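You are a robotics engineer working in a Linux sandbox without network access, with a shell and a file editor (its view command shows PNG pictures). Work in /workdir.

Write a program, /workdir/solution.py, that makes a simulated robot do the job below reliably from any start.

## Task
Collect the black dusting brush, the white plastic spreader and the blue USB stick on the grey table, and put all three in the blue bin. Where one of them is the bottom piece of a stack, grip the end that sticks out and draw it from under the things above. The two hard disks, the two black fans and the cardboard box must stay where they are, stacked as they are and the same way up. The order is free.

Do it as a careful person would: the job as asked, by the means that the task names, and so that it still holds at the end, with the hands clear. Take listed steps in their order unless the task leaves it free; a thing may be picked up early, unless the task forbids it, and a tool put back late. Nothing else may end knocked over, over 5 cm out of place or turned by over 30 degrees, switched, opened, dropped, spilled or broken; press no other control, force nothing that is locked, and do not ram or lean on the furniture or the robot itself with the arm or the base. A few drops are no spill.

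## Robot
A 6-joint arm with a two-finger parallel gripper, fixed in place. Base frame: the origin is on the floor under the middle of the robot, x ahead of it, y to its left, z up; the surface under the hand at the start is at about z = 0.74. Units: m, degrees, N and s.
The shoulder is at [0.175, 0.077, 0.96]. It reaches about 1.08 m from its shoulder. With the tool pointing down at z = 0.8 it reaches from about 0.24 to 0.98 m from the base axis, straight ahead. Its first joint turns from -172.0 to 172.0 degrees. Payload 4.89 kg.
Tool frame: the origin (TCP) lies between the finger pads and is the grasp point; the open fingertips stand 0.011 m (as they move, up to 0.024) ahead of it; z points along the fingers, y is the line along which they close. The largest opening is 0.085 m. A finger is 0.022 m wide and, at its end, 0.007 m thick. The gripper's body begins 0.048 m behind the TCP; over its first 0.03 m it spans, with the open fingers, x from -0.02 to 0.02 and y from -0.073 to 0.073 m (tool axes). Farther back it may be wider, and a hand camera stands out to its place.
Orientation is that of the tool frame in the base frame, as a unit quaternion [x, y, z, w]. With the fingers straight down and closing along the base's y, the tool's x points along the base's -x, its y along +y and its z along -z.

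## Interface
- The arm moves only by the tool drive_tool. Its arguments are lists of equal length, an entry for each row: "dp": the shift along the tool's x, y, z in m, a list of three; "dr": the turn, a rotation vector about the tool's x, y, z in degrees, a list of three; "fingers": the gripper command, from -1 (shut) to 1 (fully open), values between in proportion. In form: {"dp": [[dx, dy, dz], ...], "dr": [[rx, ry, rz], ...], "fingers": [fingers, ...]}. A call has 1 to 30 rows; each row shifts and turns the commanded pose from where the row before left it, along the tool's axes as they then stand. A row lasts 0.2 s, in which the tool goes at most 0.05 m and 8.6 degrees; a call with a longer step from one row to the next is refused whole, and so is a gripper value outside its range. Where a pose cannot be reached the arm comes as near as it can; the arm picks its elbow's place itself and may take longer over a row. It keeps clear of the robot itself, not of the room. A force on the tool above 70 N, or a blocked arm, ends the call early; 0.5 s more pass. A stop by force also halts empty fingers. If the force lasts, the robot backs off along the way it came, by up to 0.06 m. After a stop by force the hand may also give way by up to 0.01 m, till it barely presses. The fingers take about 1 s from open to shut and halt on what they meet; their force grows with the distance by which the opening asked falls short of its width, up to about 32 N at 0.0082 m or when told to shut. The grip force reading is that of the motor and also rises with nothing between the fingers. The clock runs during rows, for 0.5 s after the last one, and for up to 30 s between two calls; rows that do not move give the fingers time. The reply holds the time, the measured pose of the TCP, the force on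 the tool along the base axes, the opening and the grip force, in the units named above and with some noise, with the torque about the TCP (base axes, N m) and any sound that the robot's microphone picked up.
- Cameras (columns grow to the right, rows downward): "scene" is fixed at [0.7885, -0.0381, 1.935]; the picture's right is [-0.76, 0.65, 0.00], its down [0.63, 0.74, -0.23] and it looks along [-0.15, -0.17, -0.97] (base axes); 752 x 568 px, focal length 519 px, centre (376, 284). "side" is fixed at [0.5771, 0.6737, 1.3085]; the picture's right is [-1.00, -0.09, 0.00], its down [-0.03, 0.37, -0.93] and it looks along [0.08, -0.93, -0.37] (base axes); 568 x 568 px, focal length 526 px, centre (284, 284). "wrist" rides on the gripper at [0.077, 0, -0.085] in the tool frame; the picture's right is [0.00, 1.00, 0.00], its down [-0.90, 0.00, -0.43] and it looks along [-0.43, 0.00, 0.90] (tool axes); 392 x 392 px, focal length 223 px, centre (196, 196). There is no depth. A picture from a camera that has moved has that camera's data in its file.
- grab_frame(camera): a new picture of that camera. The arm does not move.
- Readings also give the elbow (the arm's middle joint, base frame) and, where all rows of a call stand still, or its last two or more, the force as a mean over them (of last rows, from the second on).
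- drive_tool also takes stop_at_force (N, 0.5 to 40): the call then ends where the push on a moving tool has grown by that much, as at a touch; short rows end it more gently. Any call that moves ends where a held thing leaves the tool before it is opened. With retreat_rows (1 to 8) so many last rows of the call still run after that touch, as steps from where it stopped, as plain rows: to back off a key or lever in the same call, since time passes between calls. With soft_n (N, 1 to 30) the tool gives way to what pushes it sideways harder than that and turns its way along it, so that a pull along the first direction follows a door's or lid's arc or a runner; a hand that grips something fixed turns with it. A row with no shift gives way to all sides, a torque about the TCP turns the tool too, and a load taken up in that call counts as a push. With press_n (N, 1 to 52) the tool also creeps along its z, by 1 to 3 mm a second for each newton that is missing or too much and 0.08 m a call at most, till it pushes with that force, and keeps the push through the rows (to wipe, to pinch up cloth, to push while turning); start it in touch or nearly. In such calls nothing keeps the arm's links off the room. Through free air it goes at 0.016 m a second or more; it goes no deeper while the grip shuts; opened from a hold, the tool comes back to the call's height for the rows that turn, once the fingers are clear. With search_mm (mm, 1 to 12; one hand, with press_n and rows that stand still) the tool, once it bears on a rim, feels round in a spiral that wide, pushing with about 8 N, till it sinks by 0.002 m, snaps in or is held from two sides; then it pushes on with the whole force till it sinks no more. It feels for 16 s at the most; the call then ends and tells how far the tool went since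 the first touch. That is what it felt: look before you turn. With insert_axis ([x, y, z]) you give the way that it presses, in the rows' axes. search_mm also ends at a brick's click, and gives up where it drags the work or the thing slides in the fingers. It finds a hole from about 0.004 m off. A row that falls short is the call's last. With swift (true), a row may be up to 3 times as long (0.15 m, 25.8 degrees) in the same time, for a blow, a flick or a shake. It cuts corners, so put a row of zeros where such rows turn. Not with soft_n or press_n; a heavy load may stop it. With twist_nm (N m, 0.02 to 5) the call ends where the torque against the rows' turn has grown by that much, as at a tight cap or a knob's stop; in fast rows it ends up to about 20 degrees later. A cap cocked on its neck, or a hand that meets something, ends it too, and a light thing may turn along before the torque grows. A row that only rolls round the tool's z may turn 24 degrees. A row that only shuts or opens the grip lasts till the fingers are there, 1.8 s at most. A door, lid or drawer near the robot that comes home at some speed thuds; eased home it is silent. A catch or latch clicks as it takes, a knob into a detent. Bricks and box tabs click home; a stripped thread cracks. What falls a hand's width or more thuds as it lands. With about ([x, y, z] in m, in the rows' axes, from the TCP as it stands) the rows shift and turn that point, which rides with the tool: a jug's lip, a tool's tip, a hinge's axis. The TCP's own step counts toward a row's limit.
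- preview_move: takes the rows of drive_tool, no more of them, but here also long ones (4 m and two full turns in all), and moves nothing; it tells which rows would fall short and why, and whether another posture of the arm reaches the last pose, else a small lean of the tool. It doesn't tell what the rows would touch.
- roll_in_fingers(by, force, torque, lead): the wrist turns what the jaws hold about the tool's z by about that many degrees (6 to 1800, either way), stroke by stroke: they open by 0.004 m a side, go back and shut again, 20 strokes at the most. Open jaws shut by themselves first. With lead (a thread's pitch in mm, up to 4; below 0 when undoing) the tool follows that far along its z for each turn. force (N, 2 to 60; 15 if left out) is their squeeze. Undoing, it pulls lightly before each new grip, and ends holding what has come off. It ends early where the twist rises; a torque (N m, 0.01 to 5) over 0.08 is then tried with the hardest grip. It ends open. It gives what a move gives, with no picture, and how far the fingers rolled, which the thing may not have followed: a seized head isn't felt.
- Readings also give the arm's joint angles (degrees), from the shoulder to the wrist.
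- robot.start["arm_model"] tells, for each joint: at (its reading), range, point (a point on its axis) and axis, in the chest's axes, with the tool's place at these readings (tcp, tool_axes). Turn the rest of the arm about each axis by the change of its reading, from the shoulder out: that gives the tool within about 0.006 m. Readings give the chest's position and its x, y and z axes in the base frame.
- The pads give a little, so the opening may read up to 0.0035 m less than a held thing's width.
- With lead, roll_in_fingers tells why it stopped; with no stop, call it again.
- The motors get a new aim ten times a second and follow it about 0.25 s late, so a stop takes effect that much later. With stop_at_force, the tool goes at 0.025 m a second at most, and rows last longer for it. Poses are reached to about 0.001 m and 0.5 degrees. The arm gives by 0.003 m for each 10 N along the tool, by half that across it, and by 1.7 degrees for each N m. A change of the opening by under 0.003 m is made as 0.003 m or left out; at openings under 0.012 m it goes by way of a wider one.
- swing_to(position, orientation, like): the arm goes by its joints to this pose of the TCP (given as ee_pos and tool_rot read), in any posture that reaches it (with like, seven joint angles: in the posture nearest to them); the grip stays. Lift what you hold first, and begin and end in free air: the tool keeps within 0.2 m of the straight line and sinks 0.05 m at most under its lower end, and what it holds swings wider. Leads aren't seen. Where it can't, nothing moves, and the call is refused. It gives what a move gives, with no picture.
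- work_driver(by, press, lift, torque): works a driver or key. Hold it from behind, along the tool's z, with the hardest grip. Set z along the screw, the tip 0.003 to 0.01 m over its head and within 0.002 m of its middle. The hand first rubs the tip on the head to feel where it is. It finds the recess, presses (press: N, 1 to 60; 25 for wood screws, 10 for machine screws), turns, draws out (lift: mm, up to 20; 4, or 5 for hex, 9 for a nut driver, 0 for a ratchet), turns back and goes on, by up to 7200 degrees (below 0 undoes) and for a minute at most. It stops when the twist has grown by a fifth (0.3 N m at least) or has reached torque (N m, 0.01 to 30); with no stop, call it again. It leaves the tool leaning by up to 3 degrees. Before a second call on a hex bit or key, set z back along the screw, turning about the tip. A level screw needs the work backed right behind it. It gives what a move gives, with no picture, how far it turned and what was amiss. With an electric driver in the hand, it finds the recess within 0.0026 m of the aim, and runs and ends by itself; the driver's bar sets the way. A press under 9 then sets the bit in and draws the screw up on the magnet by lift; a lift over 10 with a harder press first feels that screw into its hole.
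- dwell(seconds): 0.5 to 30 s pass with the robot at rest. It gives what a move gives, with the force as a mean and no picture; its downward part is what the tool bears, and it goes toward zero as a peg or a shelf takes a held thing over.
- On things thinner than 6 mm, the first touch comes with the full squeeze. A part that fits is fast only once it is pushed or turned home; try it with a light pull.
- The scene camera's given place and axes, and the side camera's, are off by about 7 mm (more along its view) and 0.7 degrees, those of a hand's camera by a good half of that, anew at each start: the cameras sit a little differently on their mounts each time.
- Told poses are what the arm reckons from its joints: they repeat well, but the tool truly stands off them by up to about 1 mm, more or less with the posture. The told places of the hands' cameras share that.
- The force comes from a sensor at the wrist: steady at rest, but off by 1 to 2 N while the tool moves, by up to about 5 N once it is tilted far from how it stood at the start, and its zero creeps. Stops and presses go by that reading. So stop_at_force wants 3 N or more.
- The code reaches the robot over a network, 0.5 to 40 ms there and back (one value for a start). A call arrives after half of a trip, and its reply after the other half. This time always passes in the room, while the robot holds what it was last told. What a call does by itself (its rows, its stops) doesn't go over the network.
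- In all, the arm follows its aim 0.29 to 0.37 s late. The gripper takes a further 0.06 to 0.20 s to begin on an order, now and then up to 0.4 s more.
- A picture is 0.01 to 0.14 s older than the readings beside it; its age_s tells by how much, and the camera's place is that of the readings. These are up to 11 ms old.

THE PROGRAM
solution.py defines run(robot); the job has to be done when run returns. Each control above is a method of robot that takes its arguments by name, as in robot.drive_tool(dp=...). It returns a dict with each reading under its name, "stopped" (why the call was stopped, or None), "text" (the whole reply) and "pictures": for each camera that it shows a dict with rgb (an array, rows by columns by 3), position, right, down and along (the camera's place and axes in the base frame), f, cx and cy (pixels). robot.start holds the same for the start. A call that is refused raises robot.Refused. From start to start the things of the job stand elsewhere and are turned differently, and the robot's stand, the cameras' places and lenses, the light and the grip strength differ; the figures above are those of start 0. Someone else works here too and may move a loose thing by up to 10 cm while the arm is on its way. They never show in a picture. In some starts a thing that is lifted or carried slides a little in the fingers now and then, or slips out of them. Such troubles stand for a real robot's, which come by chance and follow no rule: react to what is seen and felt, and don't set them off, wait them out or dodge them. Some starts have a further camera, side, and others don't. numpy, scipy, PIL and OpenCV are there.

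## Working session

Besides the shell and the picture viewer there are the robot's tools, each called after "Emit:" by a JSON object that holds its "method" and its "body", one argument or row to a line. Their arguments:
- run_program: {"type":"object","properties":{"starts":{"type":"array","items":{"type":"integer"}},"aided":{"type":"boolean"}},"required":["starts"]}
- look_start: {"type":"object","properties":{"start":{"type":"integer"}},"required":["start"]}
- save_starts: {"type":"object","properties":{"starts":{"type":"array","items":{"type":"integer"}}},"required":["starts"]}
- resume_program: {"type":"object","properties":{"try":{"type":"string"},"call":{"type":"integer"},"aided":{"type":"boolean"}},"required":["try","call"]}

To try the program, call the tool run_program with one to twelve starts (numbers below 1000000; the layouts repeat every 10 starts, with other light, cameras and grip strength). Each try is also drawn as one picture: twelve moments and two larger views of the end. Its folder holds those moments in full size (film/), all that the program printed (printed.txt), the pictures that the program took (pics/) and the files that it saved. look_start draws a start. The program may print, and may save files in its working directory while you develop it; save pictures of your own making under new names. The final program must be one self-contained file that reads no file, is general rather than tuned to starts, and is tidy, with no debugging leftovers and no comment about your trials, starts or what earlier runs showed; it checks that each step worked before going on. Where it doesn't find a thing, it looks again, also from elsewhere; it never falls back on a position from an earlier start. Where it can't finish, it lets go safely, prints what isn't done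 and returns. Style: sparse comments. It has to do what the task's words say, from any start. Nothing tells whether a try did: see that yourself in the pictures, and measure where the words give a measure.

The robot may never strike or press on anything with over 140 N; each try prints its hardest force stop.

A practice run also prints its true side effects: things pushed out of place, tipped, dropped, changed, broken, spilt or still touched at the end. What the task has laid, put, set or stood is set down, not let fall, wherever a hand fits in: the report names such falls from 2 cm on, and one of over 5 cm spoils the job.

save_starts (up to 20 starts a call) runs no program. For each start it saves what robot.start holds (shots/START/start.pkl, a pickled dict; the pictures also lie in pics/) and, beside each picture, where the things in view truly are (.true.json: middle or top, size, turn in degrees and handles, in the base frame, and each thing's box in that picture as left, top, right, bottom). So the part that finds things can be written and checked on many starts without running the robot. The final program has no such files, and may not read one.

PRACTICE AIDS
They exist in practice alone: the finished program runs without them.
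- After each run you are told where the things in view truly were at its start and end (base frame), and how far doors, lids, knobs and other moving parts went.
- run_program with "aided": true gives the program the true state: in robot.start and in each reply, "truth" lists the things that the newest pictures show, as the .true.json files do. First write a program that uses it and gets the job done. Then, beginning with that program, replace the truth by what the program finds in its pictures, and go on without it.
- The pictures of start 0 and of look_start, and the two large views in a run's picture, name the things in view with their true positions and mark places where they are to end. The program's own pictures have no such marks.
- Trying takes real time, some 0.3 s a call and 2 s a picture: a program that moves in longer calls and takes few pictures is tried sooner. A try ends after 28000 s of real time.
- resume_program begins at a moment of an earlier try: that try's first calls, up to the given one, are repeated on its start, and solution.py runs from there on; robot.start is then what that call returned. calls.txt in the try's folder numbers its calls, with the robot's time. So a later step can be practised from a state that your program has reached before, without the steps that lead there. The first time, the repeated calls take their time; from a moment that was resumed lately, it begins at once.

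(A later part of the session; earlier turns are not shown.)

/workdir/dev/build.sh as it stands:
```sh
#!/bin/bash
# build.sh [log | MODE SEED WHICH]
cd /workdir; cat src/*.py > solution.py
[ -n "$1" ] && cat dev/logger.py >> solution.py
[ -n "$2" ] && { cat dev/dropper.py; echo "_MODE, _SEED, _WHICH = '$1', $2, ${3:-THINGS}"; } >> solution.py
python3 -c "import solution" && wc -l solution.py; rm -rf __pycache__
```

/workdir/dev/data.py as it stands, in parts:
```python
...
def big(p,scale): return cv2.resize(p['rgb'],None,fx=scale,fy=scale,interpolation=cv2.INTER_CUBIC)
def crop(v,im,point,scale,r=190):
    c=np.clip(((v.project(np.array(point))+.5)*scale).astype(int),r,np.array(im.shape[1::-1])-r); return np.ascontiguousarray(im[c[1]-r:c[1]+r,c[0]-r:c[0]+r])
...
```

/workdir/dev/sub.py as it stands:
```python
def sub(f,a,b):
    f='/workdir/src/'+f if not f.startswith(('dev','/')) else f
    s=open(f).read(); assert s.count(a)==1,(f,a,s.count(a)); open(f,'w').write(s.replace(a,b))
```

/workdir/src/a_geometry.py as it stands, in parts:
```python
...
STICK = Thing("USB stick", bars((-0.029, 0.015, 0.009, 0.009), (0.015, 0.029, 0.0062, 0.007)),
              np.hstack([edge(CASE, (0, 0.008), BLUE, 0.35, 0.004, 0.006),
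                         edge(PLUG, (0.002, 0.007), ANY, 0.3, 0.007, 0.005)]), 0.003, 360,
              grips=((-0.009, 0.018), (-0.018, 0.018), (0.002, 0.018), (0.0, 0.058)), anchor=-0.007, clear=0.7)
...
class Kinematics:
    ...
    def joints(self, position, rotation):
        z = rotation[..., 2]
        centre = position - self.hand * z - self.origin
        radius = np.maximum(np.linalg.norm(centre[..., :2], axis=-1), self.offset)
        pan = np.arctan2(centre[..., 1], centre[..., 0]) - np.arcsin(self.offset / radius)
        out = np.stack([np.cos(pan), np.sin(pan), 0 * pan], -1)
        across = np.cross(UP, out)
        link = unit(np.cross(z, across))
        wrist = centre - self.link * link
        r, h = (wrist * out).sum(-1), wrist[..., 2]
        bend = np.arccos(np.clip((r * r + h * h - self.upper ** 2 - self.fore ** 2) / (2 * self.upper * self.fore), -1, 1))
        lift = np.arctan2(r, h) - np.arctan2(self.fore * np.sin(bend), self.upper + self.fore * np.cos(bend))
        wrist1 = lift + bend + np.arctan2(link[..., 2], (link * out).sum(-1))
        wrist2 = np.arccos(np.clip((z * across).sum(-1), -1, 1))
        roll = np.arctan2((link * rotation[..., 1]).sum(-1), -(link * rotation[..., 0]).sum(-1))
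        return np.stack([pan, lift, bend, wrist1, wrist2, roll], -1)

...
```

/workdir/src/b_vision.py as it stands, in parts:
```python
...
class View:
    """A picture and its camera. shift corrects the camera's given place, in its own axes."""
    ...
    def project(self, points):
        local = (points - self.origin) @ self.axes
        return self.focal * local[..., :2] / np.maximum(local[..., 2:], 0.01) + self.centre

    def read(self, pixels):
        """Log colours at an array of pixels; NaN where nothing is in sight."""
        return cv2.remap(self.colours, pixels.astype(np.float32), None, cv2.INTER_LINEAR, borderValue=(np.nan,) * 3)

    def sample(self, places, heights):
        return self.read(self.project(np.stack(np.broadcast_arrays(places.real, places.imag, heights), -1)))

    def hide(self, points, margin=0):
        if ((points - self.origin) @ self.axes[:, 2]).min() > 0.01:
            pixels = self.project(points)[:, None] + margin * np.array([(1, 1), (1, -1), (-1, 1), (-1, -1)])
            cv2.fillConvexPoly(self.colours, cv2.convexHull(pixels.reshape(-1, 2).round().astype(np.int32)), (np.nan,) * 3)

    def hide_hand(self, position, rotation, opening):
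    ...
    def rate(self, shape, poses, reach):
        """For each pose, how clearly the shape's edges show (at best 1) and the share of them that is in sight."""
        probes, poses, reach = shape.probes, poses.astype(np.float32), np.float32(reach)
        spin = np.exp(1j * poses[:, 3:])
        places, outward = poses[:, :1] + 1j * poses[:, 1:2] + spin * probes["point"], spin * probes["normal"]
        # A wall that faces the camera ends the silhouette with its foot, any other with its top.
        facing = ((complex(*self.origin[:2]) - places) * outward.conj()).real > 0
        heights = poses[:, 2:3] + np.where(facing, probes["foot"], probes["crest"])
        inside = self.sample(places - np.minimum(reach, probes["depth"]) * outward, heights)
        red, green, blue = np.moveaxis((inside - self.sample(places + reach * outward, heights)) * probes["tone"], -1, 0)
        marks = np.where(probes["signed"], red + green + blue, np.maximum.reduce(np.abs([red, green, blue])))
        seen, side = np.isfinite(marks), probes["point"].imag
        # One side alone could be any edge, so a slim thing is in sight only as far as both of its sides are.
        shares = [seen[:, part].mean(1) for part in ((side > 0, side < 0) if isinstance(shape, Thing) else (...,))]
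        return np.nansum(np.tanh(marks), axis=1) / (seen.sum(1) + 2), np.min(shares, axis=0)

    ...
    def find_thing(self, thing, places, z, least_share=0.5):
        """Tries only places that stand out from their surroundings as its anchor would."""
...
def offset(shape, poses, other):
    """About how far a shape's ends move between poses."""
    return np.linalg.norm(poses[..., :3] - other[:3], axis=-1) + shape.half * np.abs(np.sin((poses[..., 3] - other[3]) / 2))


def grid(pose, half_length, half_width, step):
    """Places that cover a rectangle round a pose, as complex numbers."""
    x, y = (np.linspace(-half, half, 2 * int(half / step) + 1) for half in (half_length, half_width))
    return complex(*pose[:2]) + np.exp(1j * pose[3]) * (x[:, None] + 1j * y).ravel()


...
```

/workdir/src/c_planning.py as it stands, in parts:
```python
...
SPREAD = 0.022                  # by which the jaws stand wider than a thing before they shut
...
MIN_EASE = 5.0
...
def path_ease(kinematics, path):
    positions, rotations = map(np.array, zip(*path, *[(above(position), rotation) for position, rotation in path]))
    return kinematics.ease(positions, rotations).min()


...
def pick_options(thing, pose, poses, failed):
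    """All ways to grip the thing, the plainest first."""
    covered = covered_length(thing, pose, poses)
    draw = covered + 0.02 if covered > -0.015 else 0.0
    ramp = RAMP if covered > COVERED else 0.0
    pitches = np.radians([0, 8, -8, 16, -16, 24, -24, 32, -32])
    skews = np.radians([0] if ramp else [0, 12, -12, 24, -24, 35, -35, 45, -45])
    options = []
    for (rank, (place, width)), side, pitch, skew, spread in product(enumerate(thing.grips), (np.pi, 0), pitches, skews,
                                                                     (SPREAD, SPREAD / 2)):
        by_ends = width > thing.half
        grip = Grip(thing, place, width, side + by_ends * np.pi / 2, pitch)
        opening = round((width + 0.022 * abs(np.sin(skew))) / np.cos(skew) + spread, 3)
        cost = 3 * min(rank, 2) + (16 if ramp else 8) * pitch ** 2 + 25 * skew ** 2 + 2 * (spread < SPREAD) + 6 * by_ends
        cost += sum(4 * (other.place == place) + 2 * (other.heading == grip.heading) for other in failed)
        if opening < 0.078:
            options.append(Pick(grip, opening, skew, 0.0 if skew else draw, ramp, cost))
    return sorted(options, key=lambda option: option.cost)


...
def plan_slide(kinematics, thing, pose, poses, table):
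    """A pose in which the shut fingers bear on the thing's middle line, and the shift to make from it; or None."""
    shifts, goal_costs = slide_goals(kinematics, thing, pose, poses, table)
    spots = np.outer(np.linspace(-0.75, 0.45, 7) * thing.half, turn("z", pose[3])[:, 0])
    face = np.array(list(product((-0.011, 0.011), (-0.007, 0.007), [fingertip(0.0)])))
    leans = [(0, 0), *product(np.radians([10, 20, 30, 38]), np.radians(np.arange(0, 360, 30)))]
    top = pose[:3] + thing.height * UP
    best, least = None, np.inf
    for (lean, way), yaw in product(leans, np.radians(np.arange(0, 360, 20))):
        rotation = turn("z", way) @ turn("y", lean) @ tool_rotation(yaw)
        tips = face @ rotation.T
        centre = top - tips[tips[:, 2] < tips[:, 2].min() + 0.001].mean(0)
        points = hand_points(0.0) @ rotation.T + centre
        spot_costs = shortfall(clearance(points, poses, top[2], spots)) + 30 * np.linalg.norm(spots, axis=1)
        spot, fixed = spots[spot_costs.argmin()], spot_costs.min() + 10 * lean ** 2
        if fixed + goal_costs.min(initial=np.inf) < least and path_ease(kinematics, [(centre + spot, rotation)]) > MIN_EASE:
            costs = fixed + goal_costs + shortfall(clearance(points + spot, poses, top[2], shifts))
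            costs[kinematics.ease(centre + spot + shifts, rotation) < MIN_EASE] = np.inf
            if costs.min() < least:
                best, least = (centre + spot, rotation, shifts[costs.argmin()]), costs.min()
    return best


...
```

```bash
cd /workdir && python3 - <<'E'
exec(open('dev/sub.py').read())
sub('a_geometry.py','''        bend = np.arccos(np.clip((r * r + h * h - self.upper ** 2 - self.fore ** 2) / (2 * self.upper * self.fore), -1, 1))
''','''        excess = r * r + h * h - self.upper ** 2 - self.fore ** 2
        bend = np.arccos(np.clip(excess / (2 * self.upper * self.fore), -1, 1))
''')
sub('b_vision.py','''            cv2.fillConvexPoly(self.colours, cv2.convexHull(pixels.reshape(-1, 2).round().astype(np.int32)), (np.nan,) * 3)
''','''            outline = cv2.convexHull(pixels.reshape(-1, 2).round().astype(np.int32))
            cv2.fillConvexPoly(self.colours, outline, (np.nan,) * 3)
''')
sub('b_vision.py','''        red, green, blue = np.moveaxis((inside - self.sample(places + reach * outward, heights)) * probes["tone"], -1, 0)
''','''        outside = self.sample(places + reach * outward, heights)
        red, green, blue = np.moveaxis((inside - outside) * probes["tone"], -1, 0)
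''')
sub('b_vision.py','''    return np.linalg.norm(poses[..., :3] - other[:3], axis=-1) + shape.half * np.abs(np.sin((poses[..., 3] - other[3]) / 2))
''','''    change = poses - other
    return np.linalg.norm(change[..., :3], axis=-1) + shape.half * np.abs(np.sin(change[..., 3] / 2))
''')
sub('c_planning.py','''        opening = round((width + 0.022 * abs(np.sin(skew))) / np.cos(skew) + spread, 3)
        cost = 3 * min(rank, 2) + (16 if ramp else 8) * pitch ** 2 + 25 * skew ** 2 + 2 * (spread < SPREAD) + 6 * by_ends
''','''        opening = round((width + 0.022 * abs(np.sin(skew))) / np.cos(skew) + spread, 3)
        cost = 3 * min(rank, 2) + 6 * by_ends + 2 * (spread < SPREAD)
        cost += (16 if ramp else 8) * pitch ** 2 + 25 * skew ** 2
''')
sub('c_planning.py','''        if fixed + goal_costs.min(initial=np.inf) < least and path_ease(kinematics, [(centre + spot, rotation)]) > MIN_EASE:
''','''        promising = fixed + goal_costs.min(initial=np.inf) < least
        if promising and path_ease(kinematics, [(centre + spot, rotation)]) > MIN_EASE:
''')
E
dev/build.sh && awk 'length>120{print FILENAME": "FNR": "length}' src/*.py; tail -20 solution.py; cp solution.py old/final_a.py
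```

```text
1253 solution.py
        """Whether a thing that was set down in the bin shows outside it again."""
        with suppress(*self.setbacks):
            for point in self.scene_hint(thing):
                sighting = self.room.look_for(thing, point)
                self.hints[thing] = point
                return sighting.score > thing.clear and not self.room.in_bin(sighting.pose)
        return False


def run(robot):
    job = Job(robot)
    troubles = {thing: job.collect(thing) for thing in THINGS}
    for thing in THINGS:
        if not troubles[thing] and job.has_strayed(thing):
            troubles[thing] = job.collect(thing)
    for thing, trouble in troubles.items():
        if trouble:
            print(f"Not done: the {thing.name} has not been set down in the bin; {trouble}.")
    if not any(troubles.values()):
        print("Done: all three lie in the bin.")
```

Emit:
{"method": "run_program", "body": {
  "starts": [100,211,322,433,544,655,766,877,988,1099],
  "aided": false
}}

```text
start 100: the program ran to its end; ended at 442 s after 195 calls; force stops 0; side effects: none; picture: runs/018_start100/film.png
truly, at the start (base frame, m): dusting brush middle [0.692, -0.467, 0.744], turned -135.0 degrees; blue spares bin middle [0.955, -0.114, 0.802], turned -87.0 degrees; paste spreader middle [0.53, -0.29, 0.743], turned -135.0 degrees; usb stick middle [0.403, -0.559, 0.744], turned -135.0 degrees; white-tagged hard disk middle [0.601, -0.559, 0.779], turned -135.0 degrees; yellow-tagged hard disk middle [0.601, -0.558, 0.753], turned -135.0 degrees; large case fan middle [0.474, -0.346, 0.753], turned -135.0 degrees; small case fan middle [0.474, -0.347, 0.776], turned -135.0 degrees; boxed dvd drive middle [0.318, -0.643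, 0.767], turned -135.0 degrees; small fan rotor middle [0.474, -0.347, 0.777], turned to 0.0 degrees (shut 0.0, open 360.0); large fan rotor middle [0.474, -0.346, 0.754], turned to 0.0 degrees (shut 0.0, open 360.0); computer mouse middle [0.601, -0.106, 0.759], turned -135.0 degrees
truly, at the end (base frame, m): dusting brush middle [0.929, -0.116, 0.754], turned -142.0 degrees; blue spares bin middle [0.955, -0.113, 0.802], turned -87.0 degrees; paste spreader middle [1.01, -0.112, 0.746], turned -121.0 degrees; usb stick middle [0.972, -0.095, 0.748], turned -133.0 degrees; white-tagged hard disk middle [0.601, -0.559, 0.779], turned -135.0 degrees; yellow-tagged hard disk middle [0.601, -0.558, 0.753], turned -135.0 degrees; large case fan middle [0.473, -0.348, 0.752], turned -135.0 degrees; small case fan middle [0.472, -0.348, 0.775], turned -135.0 degrees; boxed dvd drive middle [0.318, -0.643, 0.767], turned -135.0 degrees; computer mouse middle [0.601, -0.106, 0.759], turned -135.0 degrees; small fan rotor middle [0.472, -0.348, 0.776], turned to 0.0 degrees (shut 0.0, open 360.0)
truly, parts that move: small fan rotor turns from 0 (shut) to 360 (open) degrees: 0 at the start, 0 to 0 on the way, 0 at the end; large fan rotor turns from 0 (shut) to 360 (open) degrees: 0 at the start, 0 to 0 on the way, -0 at the end
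spreader: it is not in the fingers
spreader: it is not in the fingers
spreader: it is not in the fingers
spreader: it is not in the fingers
dusting brush: it is not in the fingers
dusting brush: it is not in the fingers
dusting brush: it is not in the fingers
Done: all three lie in the bin.

start 211: the program ran to its end; ended at 271 s after 119 calls; force stops 0; side effects: none; picture: runs/018_start211/film.png
truly, at the start (base frame, m): dusting brush middle [0.763, -0.467, 0.744], turned -135.0 degrees; blue spares bin middle [1.011, -0.115, 0.802], turned 34.0 degrees; paste spreader middle [0.6, -0.29, 0.743], turned -135.0 degrees; usb stick middle [0.474, -0.559, 0.744], turned -135.0 degrees; white-tagged hard disk middle [0.672, -0.559, 0.779], turned -135.0 degrees; yellow-tagged hard disk middle [0.671, -0.558, 0.753], turned -135.0 degrees; large case fan middle [0.544, -0.347, 0.753], turned -135.0 degrees; small case fan middle [0.544, -0.347, 0.776], turned -135.0 degrees; boxed dvd drive middle [0.389, -0.643, 0.767], turned -135.0 degrees; computer mouse middle [0.672, -0.106, 0.759], turned -135.0 degrees
truly, at the end (base frame, m): dusting brush middle [1.021, -0.135, 0.754], turned -83.0 degrees; blue spares bin middle [1.01, -0.115, 0.802], turned 34.0 degrees; paste spreader middle [1.021, -0.133, 0.746], turned -170.0 degrees; usb stick middle [1.017, -0.091, 0.748], turned -166.0 degrees; white-tagged hard disk middle [0.672, -0.559, 0.779], turned -135.0 degrees; yellow-tagged hard disk middle [0.671, -0.558, 0.753], turned -135.0 degrees; large case fan middle [0.544, -0.347, 0.752], turned -135.0 degrees; small case fan middle [0.543, -0.348, 0.775], turned -135.0 degrees; boxed dvd drive middle [0.389, -0.643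, 0.767], turned -135.0 degrees; computer mouse middle [0.672, -0.106, 0.759], turned -135.0 degrees
truly, parts that move: small fan rotor turns from 0 (shut) to 360 (open) degrees: 0 at the start, 0 to 0 on the way, 0 at the end; large fan rotor turns from 0 (shut) to 360 (open) degrees: 0 at the start, 0 to 0 on the way, 0 at the end
USB stick: it is no longer between the fingers
dusting brush: it is not in the fingers
dusting brush: it is not in the fingers
dusting brush: it is not in the fingers
Done: all three lie in the bin.

start 322: the program ran to its end; ended at 224 s after 93 calls; force stops 0; side effects: none; picture: runs/018_start322/film.png
truly, at the start (base frame, m): dusting brush middle [0.692, -0.397, 0.744], turned -135.0 degrees; blue spares bin middle [0.969, -0.132, 0.802], turned -51.0 degrees; paste spreader middle [0.53, -0.22, 0.743], turned -135.0 degrees; usb stick middle [0.403, -0.488, 0.744], turned -135.0 degrees; white-tagged hard disk middle [0.601, -0.488, 0.779], turned -135.0 degrees; yellow-tagged hard disk middle [0.601, -0.487, 0.753], turned -135.0 degrees; large case fan middle [0.474, -0.276, 0.753], turned -135.0 degrees; small case fan middle [0.474, -0.276, 0.776], turned -135.0 degrees; boxed dvd drive middle [0.318, -0.573, 0.767], turned -135.0 degrees; computer mouse middle [0.601, -0.035, 0.759], turned -135.0 degrees
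truly, at the end (base frame, m): dusting brush middle [0.983, -0.121, 0.756], turned 72.0 degrees; blue spares bin middle [0.969, -0.132, 0.802], turned -51.0 degrees; paste spreader middle [1.024, -0.097, 0.746], turned 82.0 degrees; usb stick middle [0.984, -0.148, 0.748], turned 123.0 degrees; white-tagged hard disk middle [0.601, -0.488, 0.779], turned -135.0 degrees; yellow-tagged hard disk middle [0.601, -0.487, 0.753], turned -135.0 degrees; large case fan middle [0.473, -0.276, 0.752], turned -135.0 degrees; small case fan middle [0.472, -0.277, 0.775], turned -135.0 degrees; boxed dvd drive middle [0.318, -0.573, 0.767], turned -135.0 degrees; computer mouse middle [0.601, -0.035, 0.759], turned -135.0 degrees
truly, parts that move: small fan rotor turns from 0 (shut) to 360 (open) degrees: 0 at the start, 0 to 0 on the way, 0 at the end; large fan rotor turns from 0 (shut) to 360 (open) degrees: 0 at the start, -0.1 to 0 on the way, -0.1 at the end
spreader: it is not in the fingers
spreader: it is no longer between the fingers
Done: all three lie in the bin.

start 433: the program ran to its end; ended at 174 s after 73 calls; force stops 0; side effects: none; picture: runs/018_start433/film.png
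truly, at the start (base frame, m): dusting brush middle [0.763, -0.397, 0.744], turned -135.0 degrees; blue spares bin middle [0.929, 0.03, 0.802], turned -94.0 degrees; paste spreader middle [0.601, -0.22, 0.743], turned -135.0 degrees; usb stick middle [0.474, -0.488, 0.744], turned -135.0 degrees; white-tagged hard disk middle [0.672, -0.488, 0.779], turned -135.0 degrees; yellow-tagged hard disk middle [0.671, -0.487, 0.753], turned -135.0 degrees; large case fan middle [0.544, -0.276, 0.753], turned -135.0 degrees; small case fan middle [0.544, -0.276, 0.776], turned -135.0 degrees; boxed dvd drive middle [0.389, -0.573, 0.767], turned -135.0 degrees
truly, at the end (base frame, m): dusting brush middle [0.954, 0.032, 0.757], turned -38.0 degrees; blue spares bin middle [0.931, 0.031, 0.802], turned -94.0 degrees; paste spreader middle [0.884, 0.01, 0.746], turned 143.0 degrees; usb stick middle [0.951, 0.047, 0.748], turned -139.0 degrees; white-tagged hard disk middle [0.672, -0.488, 0.779], turned -135.0 degrees; yellow-tagged hard disk middle [0.671, -0.487, 0.753], turned -135.0 degrees; large case fan middle [0.543, -0.277, 0.752], turned -135.0 degrees; small case fan middle [0.542, -0.278, 0.775], turned -135.0 degrees; boxed dvd drive middle [0.389, -0.573, 0.767], turned -135.0 degrees; computer mouse middle [0.672, -0.035, 0.759], turned -135.0 degrees
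truly, parts that move: small fan rotor turns from 0 (shut) to 360 (open) degrees: 0 at the start, 0 to 0 on the way, 0 at the end; large fan rotor turns from 0 (shut) to 360 (open) degrees: 0 at the start, -0.1 to 0 on the way, -0 at the end
Done: all three lie in the bin.

start 544: the program ran to its end; ended at 381 s after 162 calls; force stops 0; side effects: none; picture: runs/018_start544/film.png
truly, at the start (base frame, m): dusting brush middle [0.728, -0.432, 0.744], turned -135.0 degrees; blue spares bin middle [0.967, 0.022, 0.802], turned 14.0 degrees; paste spreader middle [0.565, -0.255, 0.743], turned -135.0 degrees; usb stick middle [0.438, -0.523, 0.744], turned -135.0 degrees; white-tagged hard disk middle [0.637, -0.523, 0.779], turned -135.0 degrees; yellow-tagged hard disk middle [0.636, -0.523, 0.753], turned -135.0 degrees; large case fan middle [0.509, -0.311, 0.753], turned -135.0 degrees; small case fan middle [0.509, -0.311, 0.776], turned -135.0 degrees; boxed dvd drive middle [0.354, -0.608, 0.767], turned -135.0 degrees; small fan rotor middle [0.509, -0.311, 0.777], turned to 0.0 degrees (shut 0.0, open 360.0); large fan rotor middle [0.509, -0.311, 0.754], turned to 0.0 degrees (shut 0.0, open 360.0)
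truly, at the end (base frame, m): dusting brush middle [0.99, 0.0, 0.755], turned -113.0 degrees; blue spares bin middle [0.984, 0.021, 0.802], turned 10.0 degrees; paste spreader middle [0.976, 0.072, 0.746], turned -132.0 degrees; usb stick middle [1.01, 0.034, 0.748], turned -170.0 degrees; white-tagged hard disk middle [0.637, -0.523, 0.779], turned -135.0 degrees; yellow-tagged hard disk middle [0.636, -0.523, 0.753], turned -135.0 degrees; large case fan middle [0.507, -0.312, 0.752], turned -134.0 degrees; small case fan middle [0.506, -0.313, 0.775], turned -135.0 degrees; boxed dvd drive middle [0.354, -0.608, 0.767], turned -135.0 degrees; computer mouse middle [0.636, -0.071, 0.759], turned -135.0 degrees
truly, parts that move: small fan rotor turns from 0 (shut) to 360 (open) degrees: 0 at the start, 0 to 0 on the way, 0 at the end; large fan rotor turns from 0 (shut) to 360 (open) degrees: 0 at the start, -0.3 to 0 on the way, -0.3 at the end
spreader: it is not in the fingers
spreader: it is not in the fingers
spreader: it is not in the fingers
spreader: it is not in the fingers
spreader: it is not in the fingers
dusting brush: it is not in the fingers
Done: all three lie in the bin.

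start 655: the program ran to its end; ended at 260 s after 152 calls; force stops 0; side effects: none; picture: runs/018_start655/film.png
truly, at the start (base frame, m): dusting brush middle [0.728, -0.432, 0.744], turned -135.0 degrees; blue spares bin middle [0.914, -0.016, 0.802], turned -172.0 degrees; paste spreader middle [0.565, -0.255, 0.743], turned -135.0 degrees; usb stick middle [0.439, -0.523, 0.744], turned -135.0 degrees; white-tagged hard disk middle [0.637, -0.523, 0.779], turned -135.0 degrees; yellow-tagged hard disk middle [0.636, -0.523, 0.753], turned -135.0 degrees; large case fan middle [0.509, -0.311, 0.753], turned -135.0 degrees; small case fan middle [0.509, -0.311, 0.776], turned -135.0 degrees; boxed dvd drive middle [0.354, -0.608, 0.767], turned -135.0 degrees; computer mouse middle [0.636, -0.071, 0.759], turned -135.0 degrees
truly, at the end (base frame, m): dusting brush middle [0.915, 0.006, 0.751], turned 131.0 degrees; blue spares bin middle [0.913, -0.016, 0.802], turned -172.0 degrees; paste spreader middle [0.942, -0.055, 0.746], turned -118.0 degrees; usb stick middle [0.751, -0.299, 0.749], turned -4.0 degrees; white-tagged hard disk middle [0.637, -0.523, 0.779], turned -135.0 degrees; yellow-tagged hard disk middle [0.636, -0.523, 0.753], turned -135.0 degrees; large case fan middle [0.507, -0.313, 0.752], turned -135.0 degrees; small case fan middle [0.506, -0.314, 0.775], turned -135.0 degrees; boxed dvd drive middle [0.354, -0.608, 0.767], turned -135.0 degrees; computer mouse middle [0.636, -0.071, 0.759], turned -135.0 degrees
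truly, parts that move: small fan rotor turns from 0 (shut) to 360 (open) degrees: 0 at the start, 0 to 0 on the way, 0 at the end; large fan rotor turns from 0 (shut) to 360 (open) degrees: 0 at the start, -0.3 to 0 on the way, -0.3 at the end
USB stick: it is not in the fingers
USB stick: it is nowhere to be seen
USB stick: it is nowhere to be seen
Not done: the USB stick has not been set down in the bin; it is nowhere to be seen.

start 766: the program ran to its end; ended at 175 s after 73 calls; force stops 0; side effects: none; picture: runs/018_start766/film.png
truly, at the start (base frame, m): dusting brush middle [0.728, -0.432, 0.744], turned -135.0 degrees; blue spares bin middle [0.902, 0.062, 0.802], turned -119.0 degrees; paste spreader middle [0.565, -0.255, 0.743], turned -135.0 degrees; usb stick middle [0.439, -0.523, 0.744], turned -135.0 degrees; white-tagged hard disk middle [0.637, -0.523, 0.779], turned -135.0 degrees; yellow-tagged hard disk middle [0.636, -0.523, 0.753], turned -135.0 degrees; large case fan middle [0.509, -0.311, 0.753], turned -135.0 degrees; small case fan middle [0.509, -0.311, 0.776], turned -135.0 degrees; boxed dvd drive middle [0.354, -0.608, 0.767], turned -135.0 degrees; computer mouse middle [0.636, -0.071, 0.759], turned -135.0 degrees; small fan rotor middle [0.509, -0.311, 0.777], turned to 0.0 degrees (shut 0.0, open 360.0); large fan rotor middle [0.509, -0.311, 0.754], turned to 0.0 degrees (shut 0.0, open 360.0)
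truly, at the end (base frame, m): dusting brush middle [0.925, 0.051, 0.756], turned -62.0 degrees; blue spares bin middle [0.903, 0.062, 0.802], turned -119.0 degrees; paste spreader middle [0.848, 0.069, 0.746], turned 117.0 degrees; usb stick middle [0.925, 0.069, 0.748], turned -159.0 degrees; white-tagged hard disk middle [0.637, -0.523, 0.779], turned -135.0 degrees; yellow-tagged hard disk middle [0.636, -0.523, 0.753], turned -135.0 degrees; large case fan middle [0.508, -0.313, 0.752], turned -135.0 degrees; small case fan middle [0.507, -0.313, 0.775], turned -135.0 degrees; boxed dvd drive middle [0.354, -0.608, 0.767], turned -135.0 degrees; computer mouse middle [0.636, -0.071, 0.759], turned -135.0 degrees
truly, parts that move: small fan rotor turns from 0 (shut) to 360 (open) degrees: 0 at the start, 0 to 0 on the way, 0 at the end; large fan rotor turns from 0 (shut) to 360 (open) degrees: 0 at the start, 0 to 0 on the way, -0 at the end
Done: all three lie in the bin.

start 877: the program ran to its end; ended at 170 s after 73 calls; force stops 0; side effects: none; picture: runs/018_start877/film.png
truly, at the start (base frame, m): dusting brush middle [0.763, -0.397, 0.744], turned -135.0 degrees; blue spares bin middle [1.022, -0.124, 0.802], turned -50.0 degrees; paste spreader middle [0.6, -0.22, 0.743], turned -135.0 degrees; usb stick middle [0.474, -0.488, 0.744], turned -135.0 degrees; white-tagged hard disk middle [0.672, -0.488, 0.779], turned -135.0 degrees; yellow-tagged hard disk middle [0.671, -0.488, 0.753], turned -135.0 degrees; large case fan middle [0.544, -0.276, 0.753], turned -135.0 degrees; small case fan middle [0.544, -0.276, 0.776], turned -135.0 degrees; boxed dvd drive middle [0.389, -0.573, 0.767], turned -135.0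 degrees; computer mouse middle [0.672, -0.035, 0.759], turned -135.0 degrees; small fan rotor middle [0.544, -0.276, 0.777], turned to 0.0 degrees (shut 0.0, open 360.0); large fan rotor middle [0.544, -0.276, 0.754], turned to 0.0 degrees (shut 0.0, open 360.0)
truly, at the end (base frame, m): dusting brush middle [1.007, -0.142, 0.756], turned -173.0 degrees; blue spares bin middle [1.023, -0.124, 0.802], turned -50.0 degrees; paste spreader middle [0.998, -0.18, 0.746], turned -173.0 degrees; usb stick middle [1.033, -0.139, 0.748], turned 139.0 degrees; white-tagged hard disk middle [0.672, -0.488, 0.779], turned -135.0 degrees; yellow-tagged hard disk middle [0.671, -0.488, 0.753], turned -135.0 degrees; large case fan middle [0.544, -0.276, 0.752], turned -135.0 degrees; small case fan middle [0.543, -0.277, 0.775], turned -135.0 degrees; boxed dvd drive middle [0.389, -0.573, 0.767], turned -135.0 degrees; computer mouse middle [0.672, -0.035, 0.759], turned -135.0 degrees
truly, parts that move: small fan rotor turns from 0 (shut) to 360 (open) degrees: 0 at the start, 0 to 0 on the way, 0 at the end; large fan rotor turns from 0 (shut) to 360 (open) degrees: 0 at the start, -0.3 to 0 on the way, -0.3 at the end
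Done: all three lie in the bin.

start 988: the program ran to its end; ended at 229 s after 100 calls; force stops 0; side effects: none; picture: runs/018_start988/film.png
truly, at the start (base frame, m): dusting brush middle [0.786, 0.304, 0.744], turned -45.0 degrees; blue spares bin middle [0.583, 0.685, 0.802], turned 113.0 degrees; paste spreader middle [0.609, 0.141, 0.743], turned -45.0 degrees; usb stick middle [0.877, 0.014, 0.744], turned -45.0 degrees; white-tagged hard disk middle [0.877, 0.213, 0.779], turned -45.0 degrees; yellow-tagged hard disk middle [0.876, 0.212, 0.753], turned -45.0 degrees; large case fan middle [0.665, 0.085, 0.753], turned -45.0 degrees; small case fan middle [0.665, 0.085, 0.776], turned -45.0 degrees; boxed dvd drive middle [0.962, -0.07, 0.767], turned -45.0 degrees; small fan rotor middle [0.665, 0.085, 0.777], turned to 0.0 degrees (shut 0.0, open 360.0); large fan rotor middle [0.665, 0.085, 0.754], turned to 0.0 degrees (shut 0.0, open 360.0); computer mouse middle [0.424, 0.212, 0.759], turned -45.0 degrees
truly, at the end (base frame, m): dusting brush middle [0.561, 0.673, 0.755], turned 168.0 degrees; blue spares bin middle [0.583, 0.684, 0.802], turned 113.0 degrees; paste spreader middle [0.627, 0.726, 0.746], turned -12.0 degrees; usb stick middle [0.601, 0.666, 0.748], turned 132.0 degrees; white-tagged hard disk middle [0.877, 0.213, 0.779], turned -45.0 degrees; yellow-tagged hard disk middle [0.876, 0.212, 0.753], turned -45.0 degrees; large case fan middle [0.666, 0.084, 0.752], turned -45.0 degrees; small case fan middle [0.666, 0.084, 0.775], turned -45.0 degrees; boxed dvd drive middle [0.962, -0.07, 0.767], turned -45.0 degrees; computer mouse middle [0.424, 0.212, 0.759], turned -45.0 degrees; small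 fan rotor middle [0.666, 0.084, 0.776], turned to 0.0 degrees (shut 0.0, open 360.0); large fan rotor middle [0.666, 0.084, 0.753], turned to -0.1 degrees (shut 0.0, open 360.0)
truly, parts that move: small fan rotor turns from 0 (shut) to 360 (open) degrees: 0 at the start, 0 to 0 on the way, 0 at the end; large fan rotor turns from 0 (shut) to 360 (open) degrees: 0 at the start, -0.1 to 0 on the way, -0.1 at the end
spreader: it is not in the fingers
Done: all three lie in the bin.

start 1099: the program ran to its end; ended at 277 s after 128 calls; force stops 0; side effects: none; picture: runs/018_start1099/film.png
truly, at the start (base frame, m): dusting brush middle [0.692, -0.467, 0.744], turned -135.0 degrees; blue spares bin middle [0.871, -0.313, 0.802], turned 174.0 degrees; paste spreader middle [0.53, -0.29, 0.743], turned -135.0 degrees; usb stick middle [0.403, -0.559, 0.744], turned -135.0 degrees; white-tagged hard disk middle [0.601, -0.559, 0.779], turned -135.0 degrees; yellow-tagged hard disk middle [0.601, -0.558, 0.753], turned -135.0 degrees; large case fan middle [0.474, -0.346, 0.753], turned -135.0 degrees; small case fan middle [0.474, -0.347, 0.776], turned -135.0 degrees; boxed dvd drive middle [0.318, -0.643, 0.767], turned -135.0 degrees
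truly, at the end (base frame, m): dusting brush middle [0.874, -0.351, 0.752], turned 44.0 degrees; blue spares bin middle [0.871, -0.313, 0.802], turned 174.0 degrees; paste spreader middle [0.892, -0.365, 0.746], turned 42.0 degrees; usb stick middle [0.906, -0.296, 0.748], turned 33.0 degrees; white-tagged hard disk middle [0.601, -0.559, 0.779], turned -135.0 degrees; yellow-tagged hard disk middle [0.601, -0.558, 0.753], turned -135.0 degrees; large case fan middle [0.473, -0.347, 0.752], turned -135.0 degrees; small case fan middle [0.472, -0.348, 0.775], turned -135.0 degrees; boxed dvd drive middle [0.318, -0.643, 0.767], turned -135.0 degrees; computer mouse middle [0.601, -0.106, 0.759], turned -135.0 degrees; small fan rotor middle [0.472, -0.348, 0.776], turned to 0.0 degrees (shut 0.0, open 360.0); large fan rotor middle [0.473, -0.347, 0.753], turned to 0.1 degrees (shut 0.0, open 360.0)
truly, parts that move: small fan rotor turns from 0 (shut) to 360 (open) degrees: 0 at the start, 0 to 0 on the way, 0 at the end; large fan rotor turns from 0 (shut) to 360 (open) degrees: 0 at the start, 0 to 0.1 on the way, 0.1 at the end
spreader: it is not in the fingers
spreader: it is not in the fingers
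dusting brush: it is not in the fingers
Done: all three lie in the bin.
```

View /workdir/runs/018_start655/film.png

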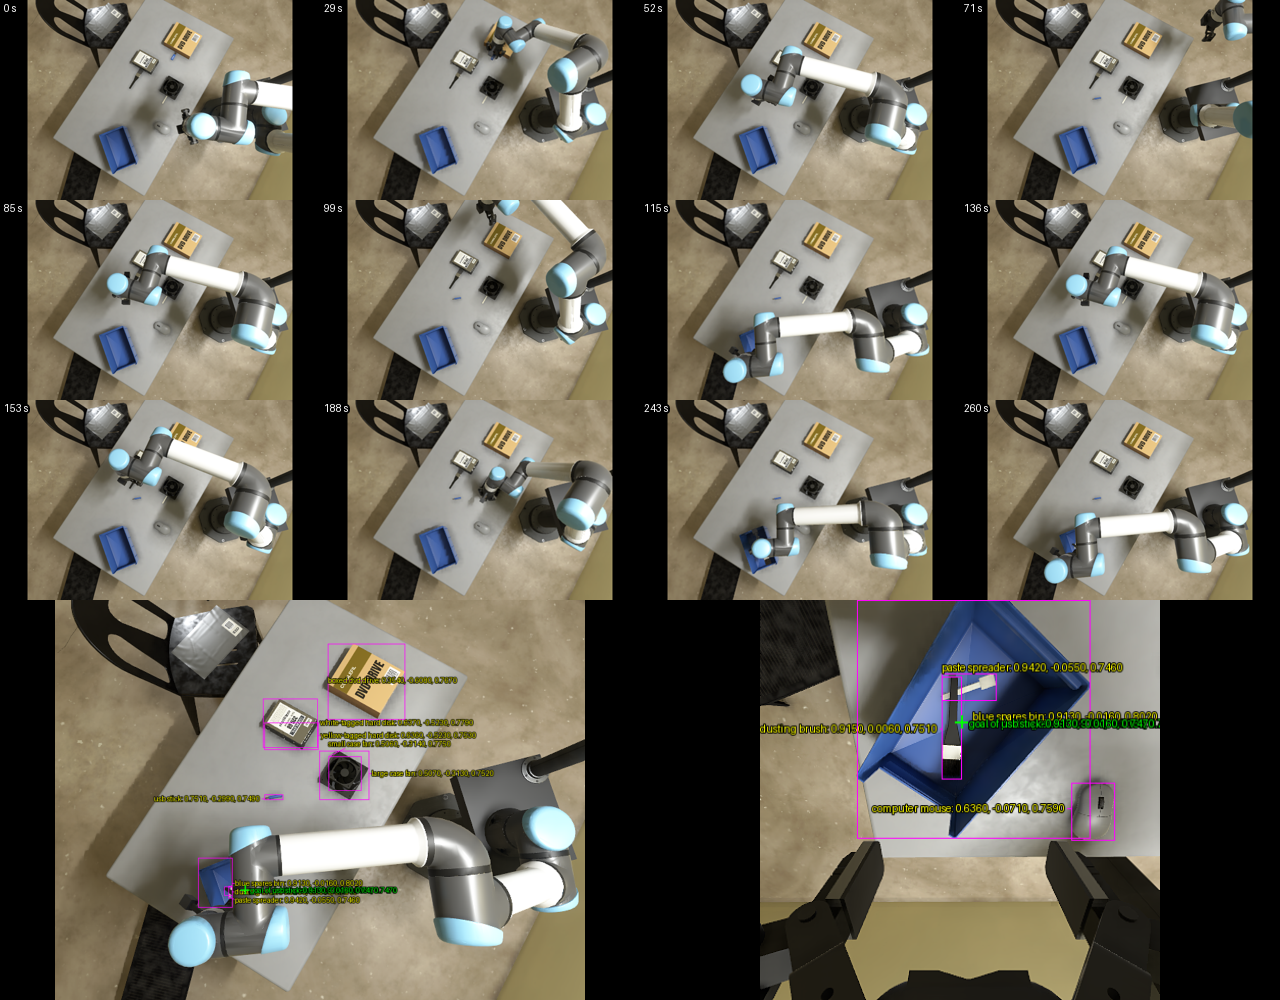

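```bash
cd /workdir && ls runs/018_start655 runs/018_start655/pics | head -40; head -30 runs/018_start655/calls.txt | cut -c1-220; echo; grep -n "left the tool" runs/018_start544/calls.txt runs/018_start100/calls.txt | cut -c1-260
```

```text
runs/018_start655:
calls.txt
film
film.png
pics
printed.txt
solution.py

runs/018_start655/pics:
000_scene.json
000_scene.png
000_side.json
000_side.png
000_wrist.json
000_wrist.png
001_scene.json
001_scene.png
004_wrist.json
004_wrist.png
006_wrist.json
006_wrist.png
012_wrist.json
012_wrist.png
026_wrist.json
026_wrist.png
027_scene.json
027_scene.png
030_wrist.json
030_wrist.png
032_wrist.json
032_wrist.png
034_wrist.json
034_wrist.png
037_wrist.json
037_wrist.png
039_wrist.json
039_wrist.png
042_wrist.json
042_wrist.png
043_scene.json
1 0.1 s grab_frame
2 11.2 s drive_tool
3 11.2 s grab_frame
4 15.6 s drive_tool
5 15.6 s grab_frame
6 22.1 s drive_tool
7 28.7 s drive_tool
8 29.8 s drive_tool
9 29.8 s grab_frame
10 31.0 s drive_tool
11 33.9 s drive_tool
12 35.1 s drive_tool
13 36.4 s drive_tool
14 37.8 s drive_tool
15 40.2 s drive_tool
16 46.8 s drive_tool
17 48.0 s drive_tool
18 50.0 s drive_tool
19 51.8 s drive_tool
20 51.8 s grab_frame
21 52.0 s grab_frame
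22 57.2 s drive_tool
23 57.2 s grab_frame
24 59.9 s drive_tool
25 59.9 s grab_frame
26 61.9 s drive_tool
27 61.9 s grab_frame
28 64.2 s drive_tool
29 64.2 s grab_frame
30 66.6 s drive_tool
```

```bash
cd /workdir && cat runs/018_start655/pics/026_wrist.json | head -c 900; echo; cat dev/mont.py; python3 - <<'E'
exec(open('dev/data.py').read())
from PIL import Image
ims=[]
for f in sorted(glob.glob('runs/018_start655/pics/*_wrist.png')):
    p=json.load(open(f[:-3]+'json')); p['rgb']=np.array(Image.open(f).convert('RGB')); p['position']=np.array(p['position'])
    v=View(p); q=v.project(np.array([.751,-.299,.749]))
    if (q>30).all() and (q<300).all():
        s=v.find_thing(STICK,grid(np.array([.751,-.299,0,0]),.04,.04,.003),.74)
        print(f[-13:],q.round(),np.round(s.pose,3),round(s.score,2))
        ims.append(crop(v,big(p,4),[.751,-.299,.749],4,150))
cv2.imwrite('/tmp/m.png',np.hstack(ims[:4])[...,::-1])
E
```

```text
{"position": [0.7259, -0.3188, 1.1244], "right": [-0.7069, 0.7073, 0.0001], "down": [0.639, 0.6384, 0.429], "along": [0.3034, 0.3033, -0.9033], "f": 223.4, "cx": 196.0, "cy": 196.0, "age_s": 0.013}
import sys
from PIL import Image, ImageDraw
def mont(files, out, cols=3, scale=1.0):
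    ims=[Image.open(f).convert('RGB') if isinstance(f,str) else Image.fromarray(f) for f in files]
    ims=[im.resize((int(im.width*scale),int(im.height*scale)),Image.BICUBIC) for im in ims]
    w=max(i.width for i in ims); h=max(i.height for i in ims)
    W=Image.new('RGB',(w*cols,h*((len(ims)+cols-1)//cols)))
    for j,im in enumerate(ims):
        W.paste(im,((j%cols)*w,(j//cols)*h))
        if isinstance(files[j],str): ImageDraw.Draw(W).text(((j%cols)*w+3,(j//cols)*h+3),files[j].split('/')[-1],fill=(255,255,0))
    W.save(out)
if __name__=='__main__':
    mont(sys.argv[4:],sys.argv[1],int(sys.argv[2]),float(sys.argv[3]))
000_wrist.png [ 97. 218.] [ 0.799 -0.283  0.74   0.779] 0.27
006_wrist.png [206. 288.] [ 0.779 -0.353  0.74   4.752] 0.25
026_wrist.png [193. 112.] [ 0.75  -0.299  0.74  -0.025] 0.5
032_wrist.png [268. 157.] [ 0.744 -0.298  0.74   6.065] 0.46
037_wrist.png [117.  89.] [ 0.75  -0.301  0.74   6.251] 0.52
039_wrist.png [180. 186.] [ 0.748 -0.295  0.74   6.069] 0.56
048_wrist.png [201. 113.] [ 0.749 -0.295  0.74   6.062] 0.5
051_wrist.png [125. 253.] [ 0.76  -0.297  0.74   6.083] 0.62
054_wrist.png [192. 119.] [ 0.749 -0.3    0.74   6.252] 0.49
063_wrist.png [210. 167.] [ 0.751 -0.293  0.74   6.065] 0.56
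071_wrist.png [202. 238.] [ 0.746 -0.293  0.74   3.19 ] 0.52
074_wrist.png [264. 228.] [ 0.753 -0.29   0.74   6.076] 0.67
076_wrist.png [192. 113.] [ 0.751 -0.299  0.74  -0.046] 0.49
082_wrist.png [269. 156.] [ 0.743 -0.298  0.74   6.078] 0.46
087_wrist.png [115. 112.] [ 0.751 -0.301  0.74   6.244] 0.51
089_wrist.png [181. 185.] [ 0.748 -0.295  0.74   6.068] 0.56
097_wrist.png [195. 115.] [ 0.749 -0.3    0.74  -0.023] 0.52
100_wrist.png [125. 252.] [ 0.761 -0.297  0.74  -0.201] 0.62
102_wrist.png [193. 119.] [ 0.749 -0.3    0.74  -0.05 ] 0.5
111_wrist.png [209. 168.] [ 0.751 -0.293  0.74   6.053] 0.57
119_wrist.png [202. 238.] [ 0.759 -0.295  0.74   6.127] 0.53
121_wrist.png [263. 228.] [ 0.752 -0.291  0.74   6.078] 0.68
124_wrist.png [166. 216.] [ 0.757 -0.295  0.74   6.015] 0.46
150_wrist.png [118. 124.] [ 0.75  -0.303  0.74  -0.049] 0.57
155_wrist.png [44. 80.] [ 0.726 -0.288  0.74   5.574] 0.62
```

View /tmp/m.png

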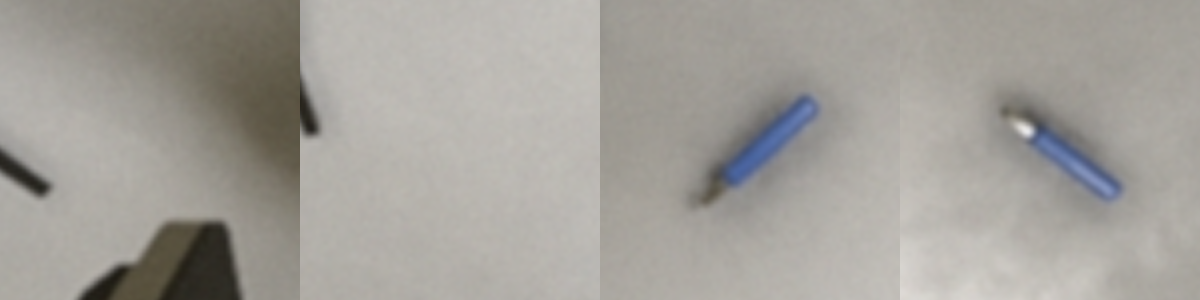

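```bash
cd /workdir && cat dev/dropper.py && cmp solution.py old/final_a.py && echo same
```

```text
_rng = None; _dropped = set(); _lower = Job.lower_into_bin
def _drop(job):
    global _rng
    arm, room, thing = job.arm, job.room, job.arm.grip.thing
    if thing in _dropped or thing not in _WHICH: return _lower(job)
    _dropped.add(thing)
    _rng = _rng or np.random.default_rng(int(_L.start['pictures']['scene']['rgb'].sum()) + _SEED)
    b = room.poses[BIN]; position, rotation = plan_placing(arm.kinematics, arm.grip, b, job.taken_floor()).tool_pose(b)
    if _MODE == 'bin': position = position + turn('z', b[3]) @ (*_rng.uniform(-1, 1, 2) * (.04, .03), 0)
    elif _MODE == 'rim': position = position + unit((arm.position - position) * (1, 1, 0)) * _rng.uniform(.05, .15)
    else:
        s = STACKS[_rng.integers(3)]; rotation = tool_rotation(_rng.uniform(0, 6.28)); a = _rng.uniform(0, 6.28)
        position = room.poses[s][:3] + _rng.uniform(.02, .11) * np.array([np.cos(a), np.sin(a), 0])
        if arm.kinematics.ease(above(position), rotation) < 5: rotation = arm.rotation
    job.carry(position, rotation); arm.set_jaws(arm.opening + .012); arm.set_jaws(0.0); _L.note('  SETBACK DROP'); arm.check_hold()
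Job.lower_into_bin = _drop
same
```

```bash
cd /workdir && dev/build.sh log && python3 - <<'E'
import pickle,glob,collections
C=collections.defaultdict(collections.Counter)
for f in sorted(glob.glob('runs/*/log.pkl')):
    try: L=pickle.load(open(f,'rb'))
    except Exception as e: continue
    seen=set()
    for i,(n,k,r) in enumerate(L):
        if r.get('opening',0)>.08:
            for t in r.get('truth',[]):
                if t['name'][:4] in('dust','past','usb '):
                    key=(t['name'],round(t['centre'][0]*50),round(t['centre'][1]*50))
                    if key in seen: continue
                    seen.add(key); b=int(round(t['tilt']/30)*30); C[t['name']][b]+=1
                    if 45<t['tilt']<135: print(f[5:-8],i,t['name'],t['centre'],t['tilt'])
for k,v in C.items(): print(k,sorted(v.items()))
E
```

```text
1314 solution.py
014_start0 245 usb stick [0.989, -0.162, 0.753] 90
014_start3 68 usb stick [0.959, 0.038, 0.753] 90
017_start44 20 usb stick [0.66, -0.261, 0.749] 90
dusting brush [(0, 108), (30, 3), (150, 1), (180, 9)]
paste spreader [(0, 101), (180, 29)]
usb stick [(0, 139), (90, 3), (180, 7)]
```

Emit:
{"method": "run_program", "body": {
  "starts": [544,100],
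  "aided": true
}}

```text
start 544: the program ran to its end; ended at 369 s after 162 calls; force stops 0; side effects: none; picture: runs/019_start544/film.png
truly, at the start (base frame, m): dusting brush middle [0.728, -0.432, 0.744], turned -135.0 degrees; blue spares bin middle [0.967, 0.022, 0.802], turned 14.0 degrees; paste spreader middle [0.565, -0.255, 0.743], turned -135.0 degrees; usb stick middle [0.438, -0.523, 0.744], turned -135.0 degrees; white-tagged hard disk middle [0.637, -0.523, 0.779], turned -135.0 degrees; yellow-tagged hard disk middle [0.636, -0.523, 0.753], turned -135.0 degrees; large case fan middle [0.509, -0.311, 0.753], turned -135.0 degrees; small case fan middle [0.509, -0.311, 0.776], turned -135.0 degrees; boxed dvd drive middle [0.354, -0.608, 0.767], turned -135.0 degrees; small fan rotor middle [0.509, -0.311, 0.777], turned to 0.0 degrees (shut 0.0, open 360.0); large fan rotor middle [0.509, -0.311, 0.754], turned to 0.0 degrees (shut 0.0, open 360.0)
truly, at the end (base frame, m): dusting brush middle [0.966, -0.002, 0.748], turned -111.0 degrees; blue spares bin middle [0.96, 0.019, 0.802], turned 12.0 degrees; paste spreader middle [0.965, 0.084, 0.746], turned 55.0 degrees; usb stick middle [0.921, 0.08, 0.748], turned -155.0 degrees; white-tagged hard disk middle [0.637, -0.523, 0.779], turned -135.0 degrees; yellow-tagged hard disk middle [0.636, -0.523, 0.753], turned -135.0 degrees; large case fan middle [0.509, -0.312, 0.752], turned -135.0 degrees; small case fan middle [0.508, -0.313, 0.775], turned -135.0 degrees; boxed dvd drive middle [0.354, -0.608, 0.767], turned -135.0 degrees; computer mouse middle [0.636, -0.071, 0.759], turned -135.0 degrees
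truly, parts that move: small fan rotor turns from 0 (shut) to 360 (open) degrees: 0 at the start, 0 to 0 on the way, 0 at the end; large fan rotor turns from 0 (shut) to 360 (open) degrees: 0 at the start, 0 to 0 on the way, 0 at the end
USB stick: it is not in the fingers
spreader: it is not in the fingers
spreader: it is not in the fingers
spreader: it is not in the fingers
spreader: it is not in the fingers
spreader: it is not in the fingers
Done: all three lie in the bin.

start 100: the program ran to its end; ended at 232 s after 97 calls; force stops 0; side effects: none; picture: runs/019_start100/film.png
truly, at the start (base frame, m): dusting brush middle [0.692, -0.467, 0.744], turned -135.0 degrees; blue spares bin middle [0.955, -0.114, 0.802], turned -87.0 degrees; paste spreader middle [0.53, -0.29, 0.743], turned -135.0 degrees; usb stick middle [0.403, -0.559, 0.744], turned -135.0 degrees; white-tagged hard disk middle [0.601, -0.559, 0.779], turned -135.0 degrees; yellow-tagged hard disk middle [0.601, -0.558, 0.753], turned -135.0 degrees; large case fan middle [0.474, -0.346, 0.753], turned -135.0 degrees; small case fan middle [0.474, -0.347, 0.776], turned -135.0 degrees; boxed dvd drive middle [0.318, -0.643, 0.767], turned -135.0 degrees; small fan rotor middle [0.474, -0.347, 0.777], turned to 0.0 degrees (shut 0.0, open 360.0); large fan rotor middle [0.474, -0.346, 0.754], turned to 0.0 degrees (shut 0.0, open 360.0); computer mouse middle [0.601, -0.106, 0.759], turned -135.0 degrees
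truly, at the end (base frame, m): dusting brush middle [0.98, -0.121, 0.751], turned 35.0 degrees; blue spares bin middle [0.955, -0.114, 0.802], turned -87.0 degrees; paste spreader middle [0.913, -0.134, 0.746], turned 122.0 degrees; usb stick middle [0.969, -0.092, 0.748], turned -132.0 degrees; white-tagged hard disk middle [0.601, -0.559, 0.779], turned -135.0 degrees; yellow-tagged hard disk middle [0.601, -0.558, 0.753], turned -135.0 degrees; large case fan middle [0.474, -0.347, 0.752], turned -135.0 degrees; small case fan middle [0.473, -0.348, 0.775], turned -135.0 degrees; boxed dvd drive middle [0.318, -0.643, 0.767], turned -135.0 degrees; computer mouse middle [0.601, -0.106, 0.759], turned -135.0 degrees
truly, parts that move: small fan rotor turns from 0 (shut) to 360 (open) degrees: 0 at the start, 0 to 0 on the way, 0 at the end; large fan rotor turns from 0 (shut) to 360 (open) degrees: 0 at the start, 0 to 0 on the way, -0 at the end
dusting brush: it is not in the fingers
dusting brush: it is not in the fingers
Done: all three lie in the bin.
```

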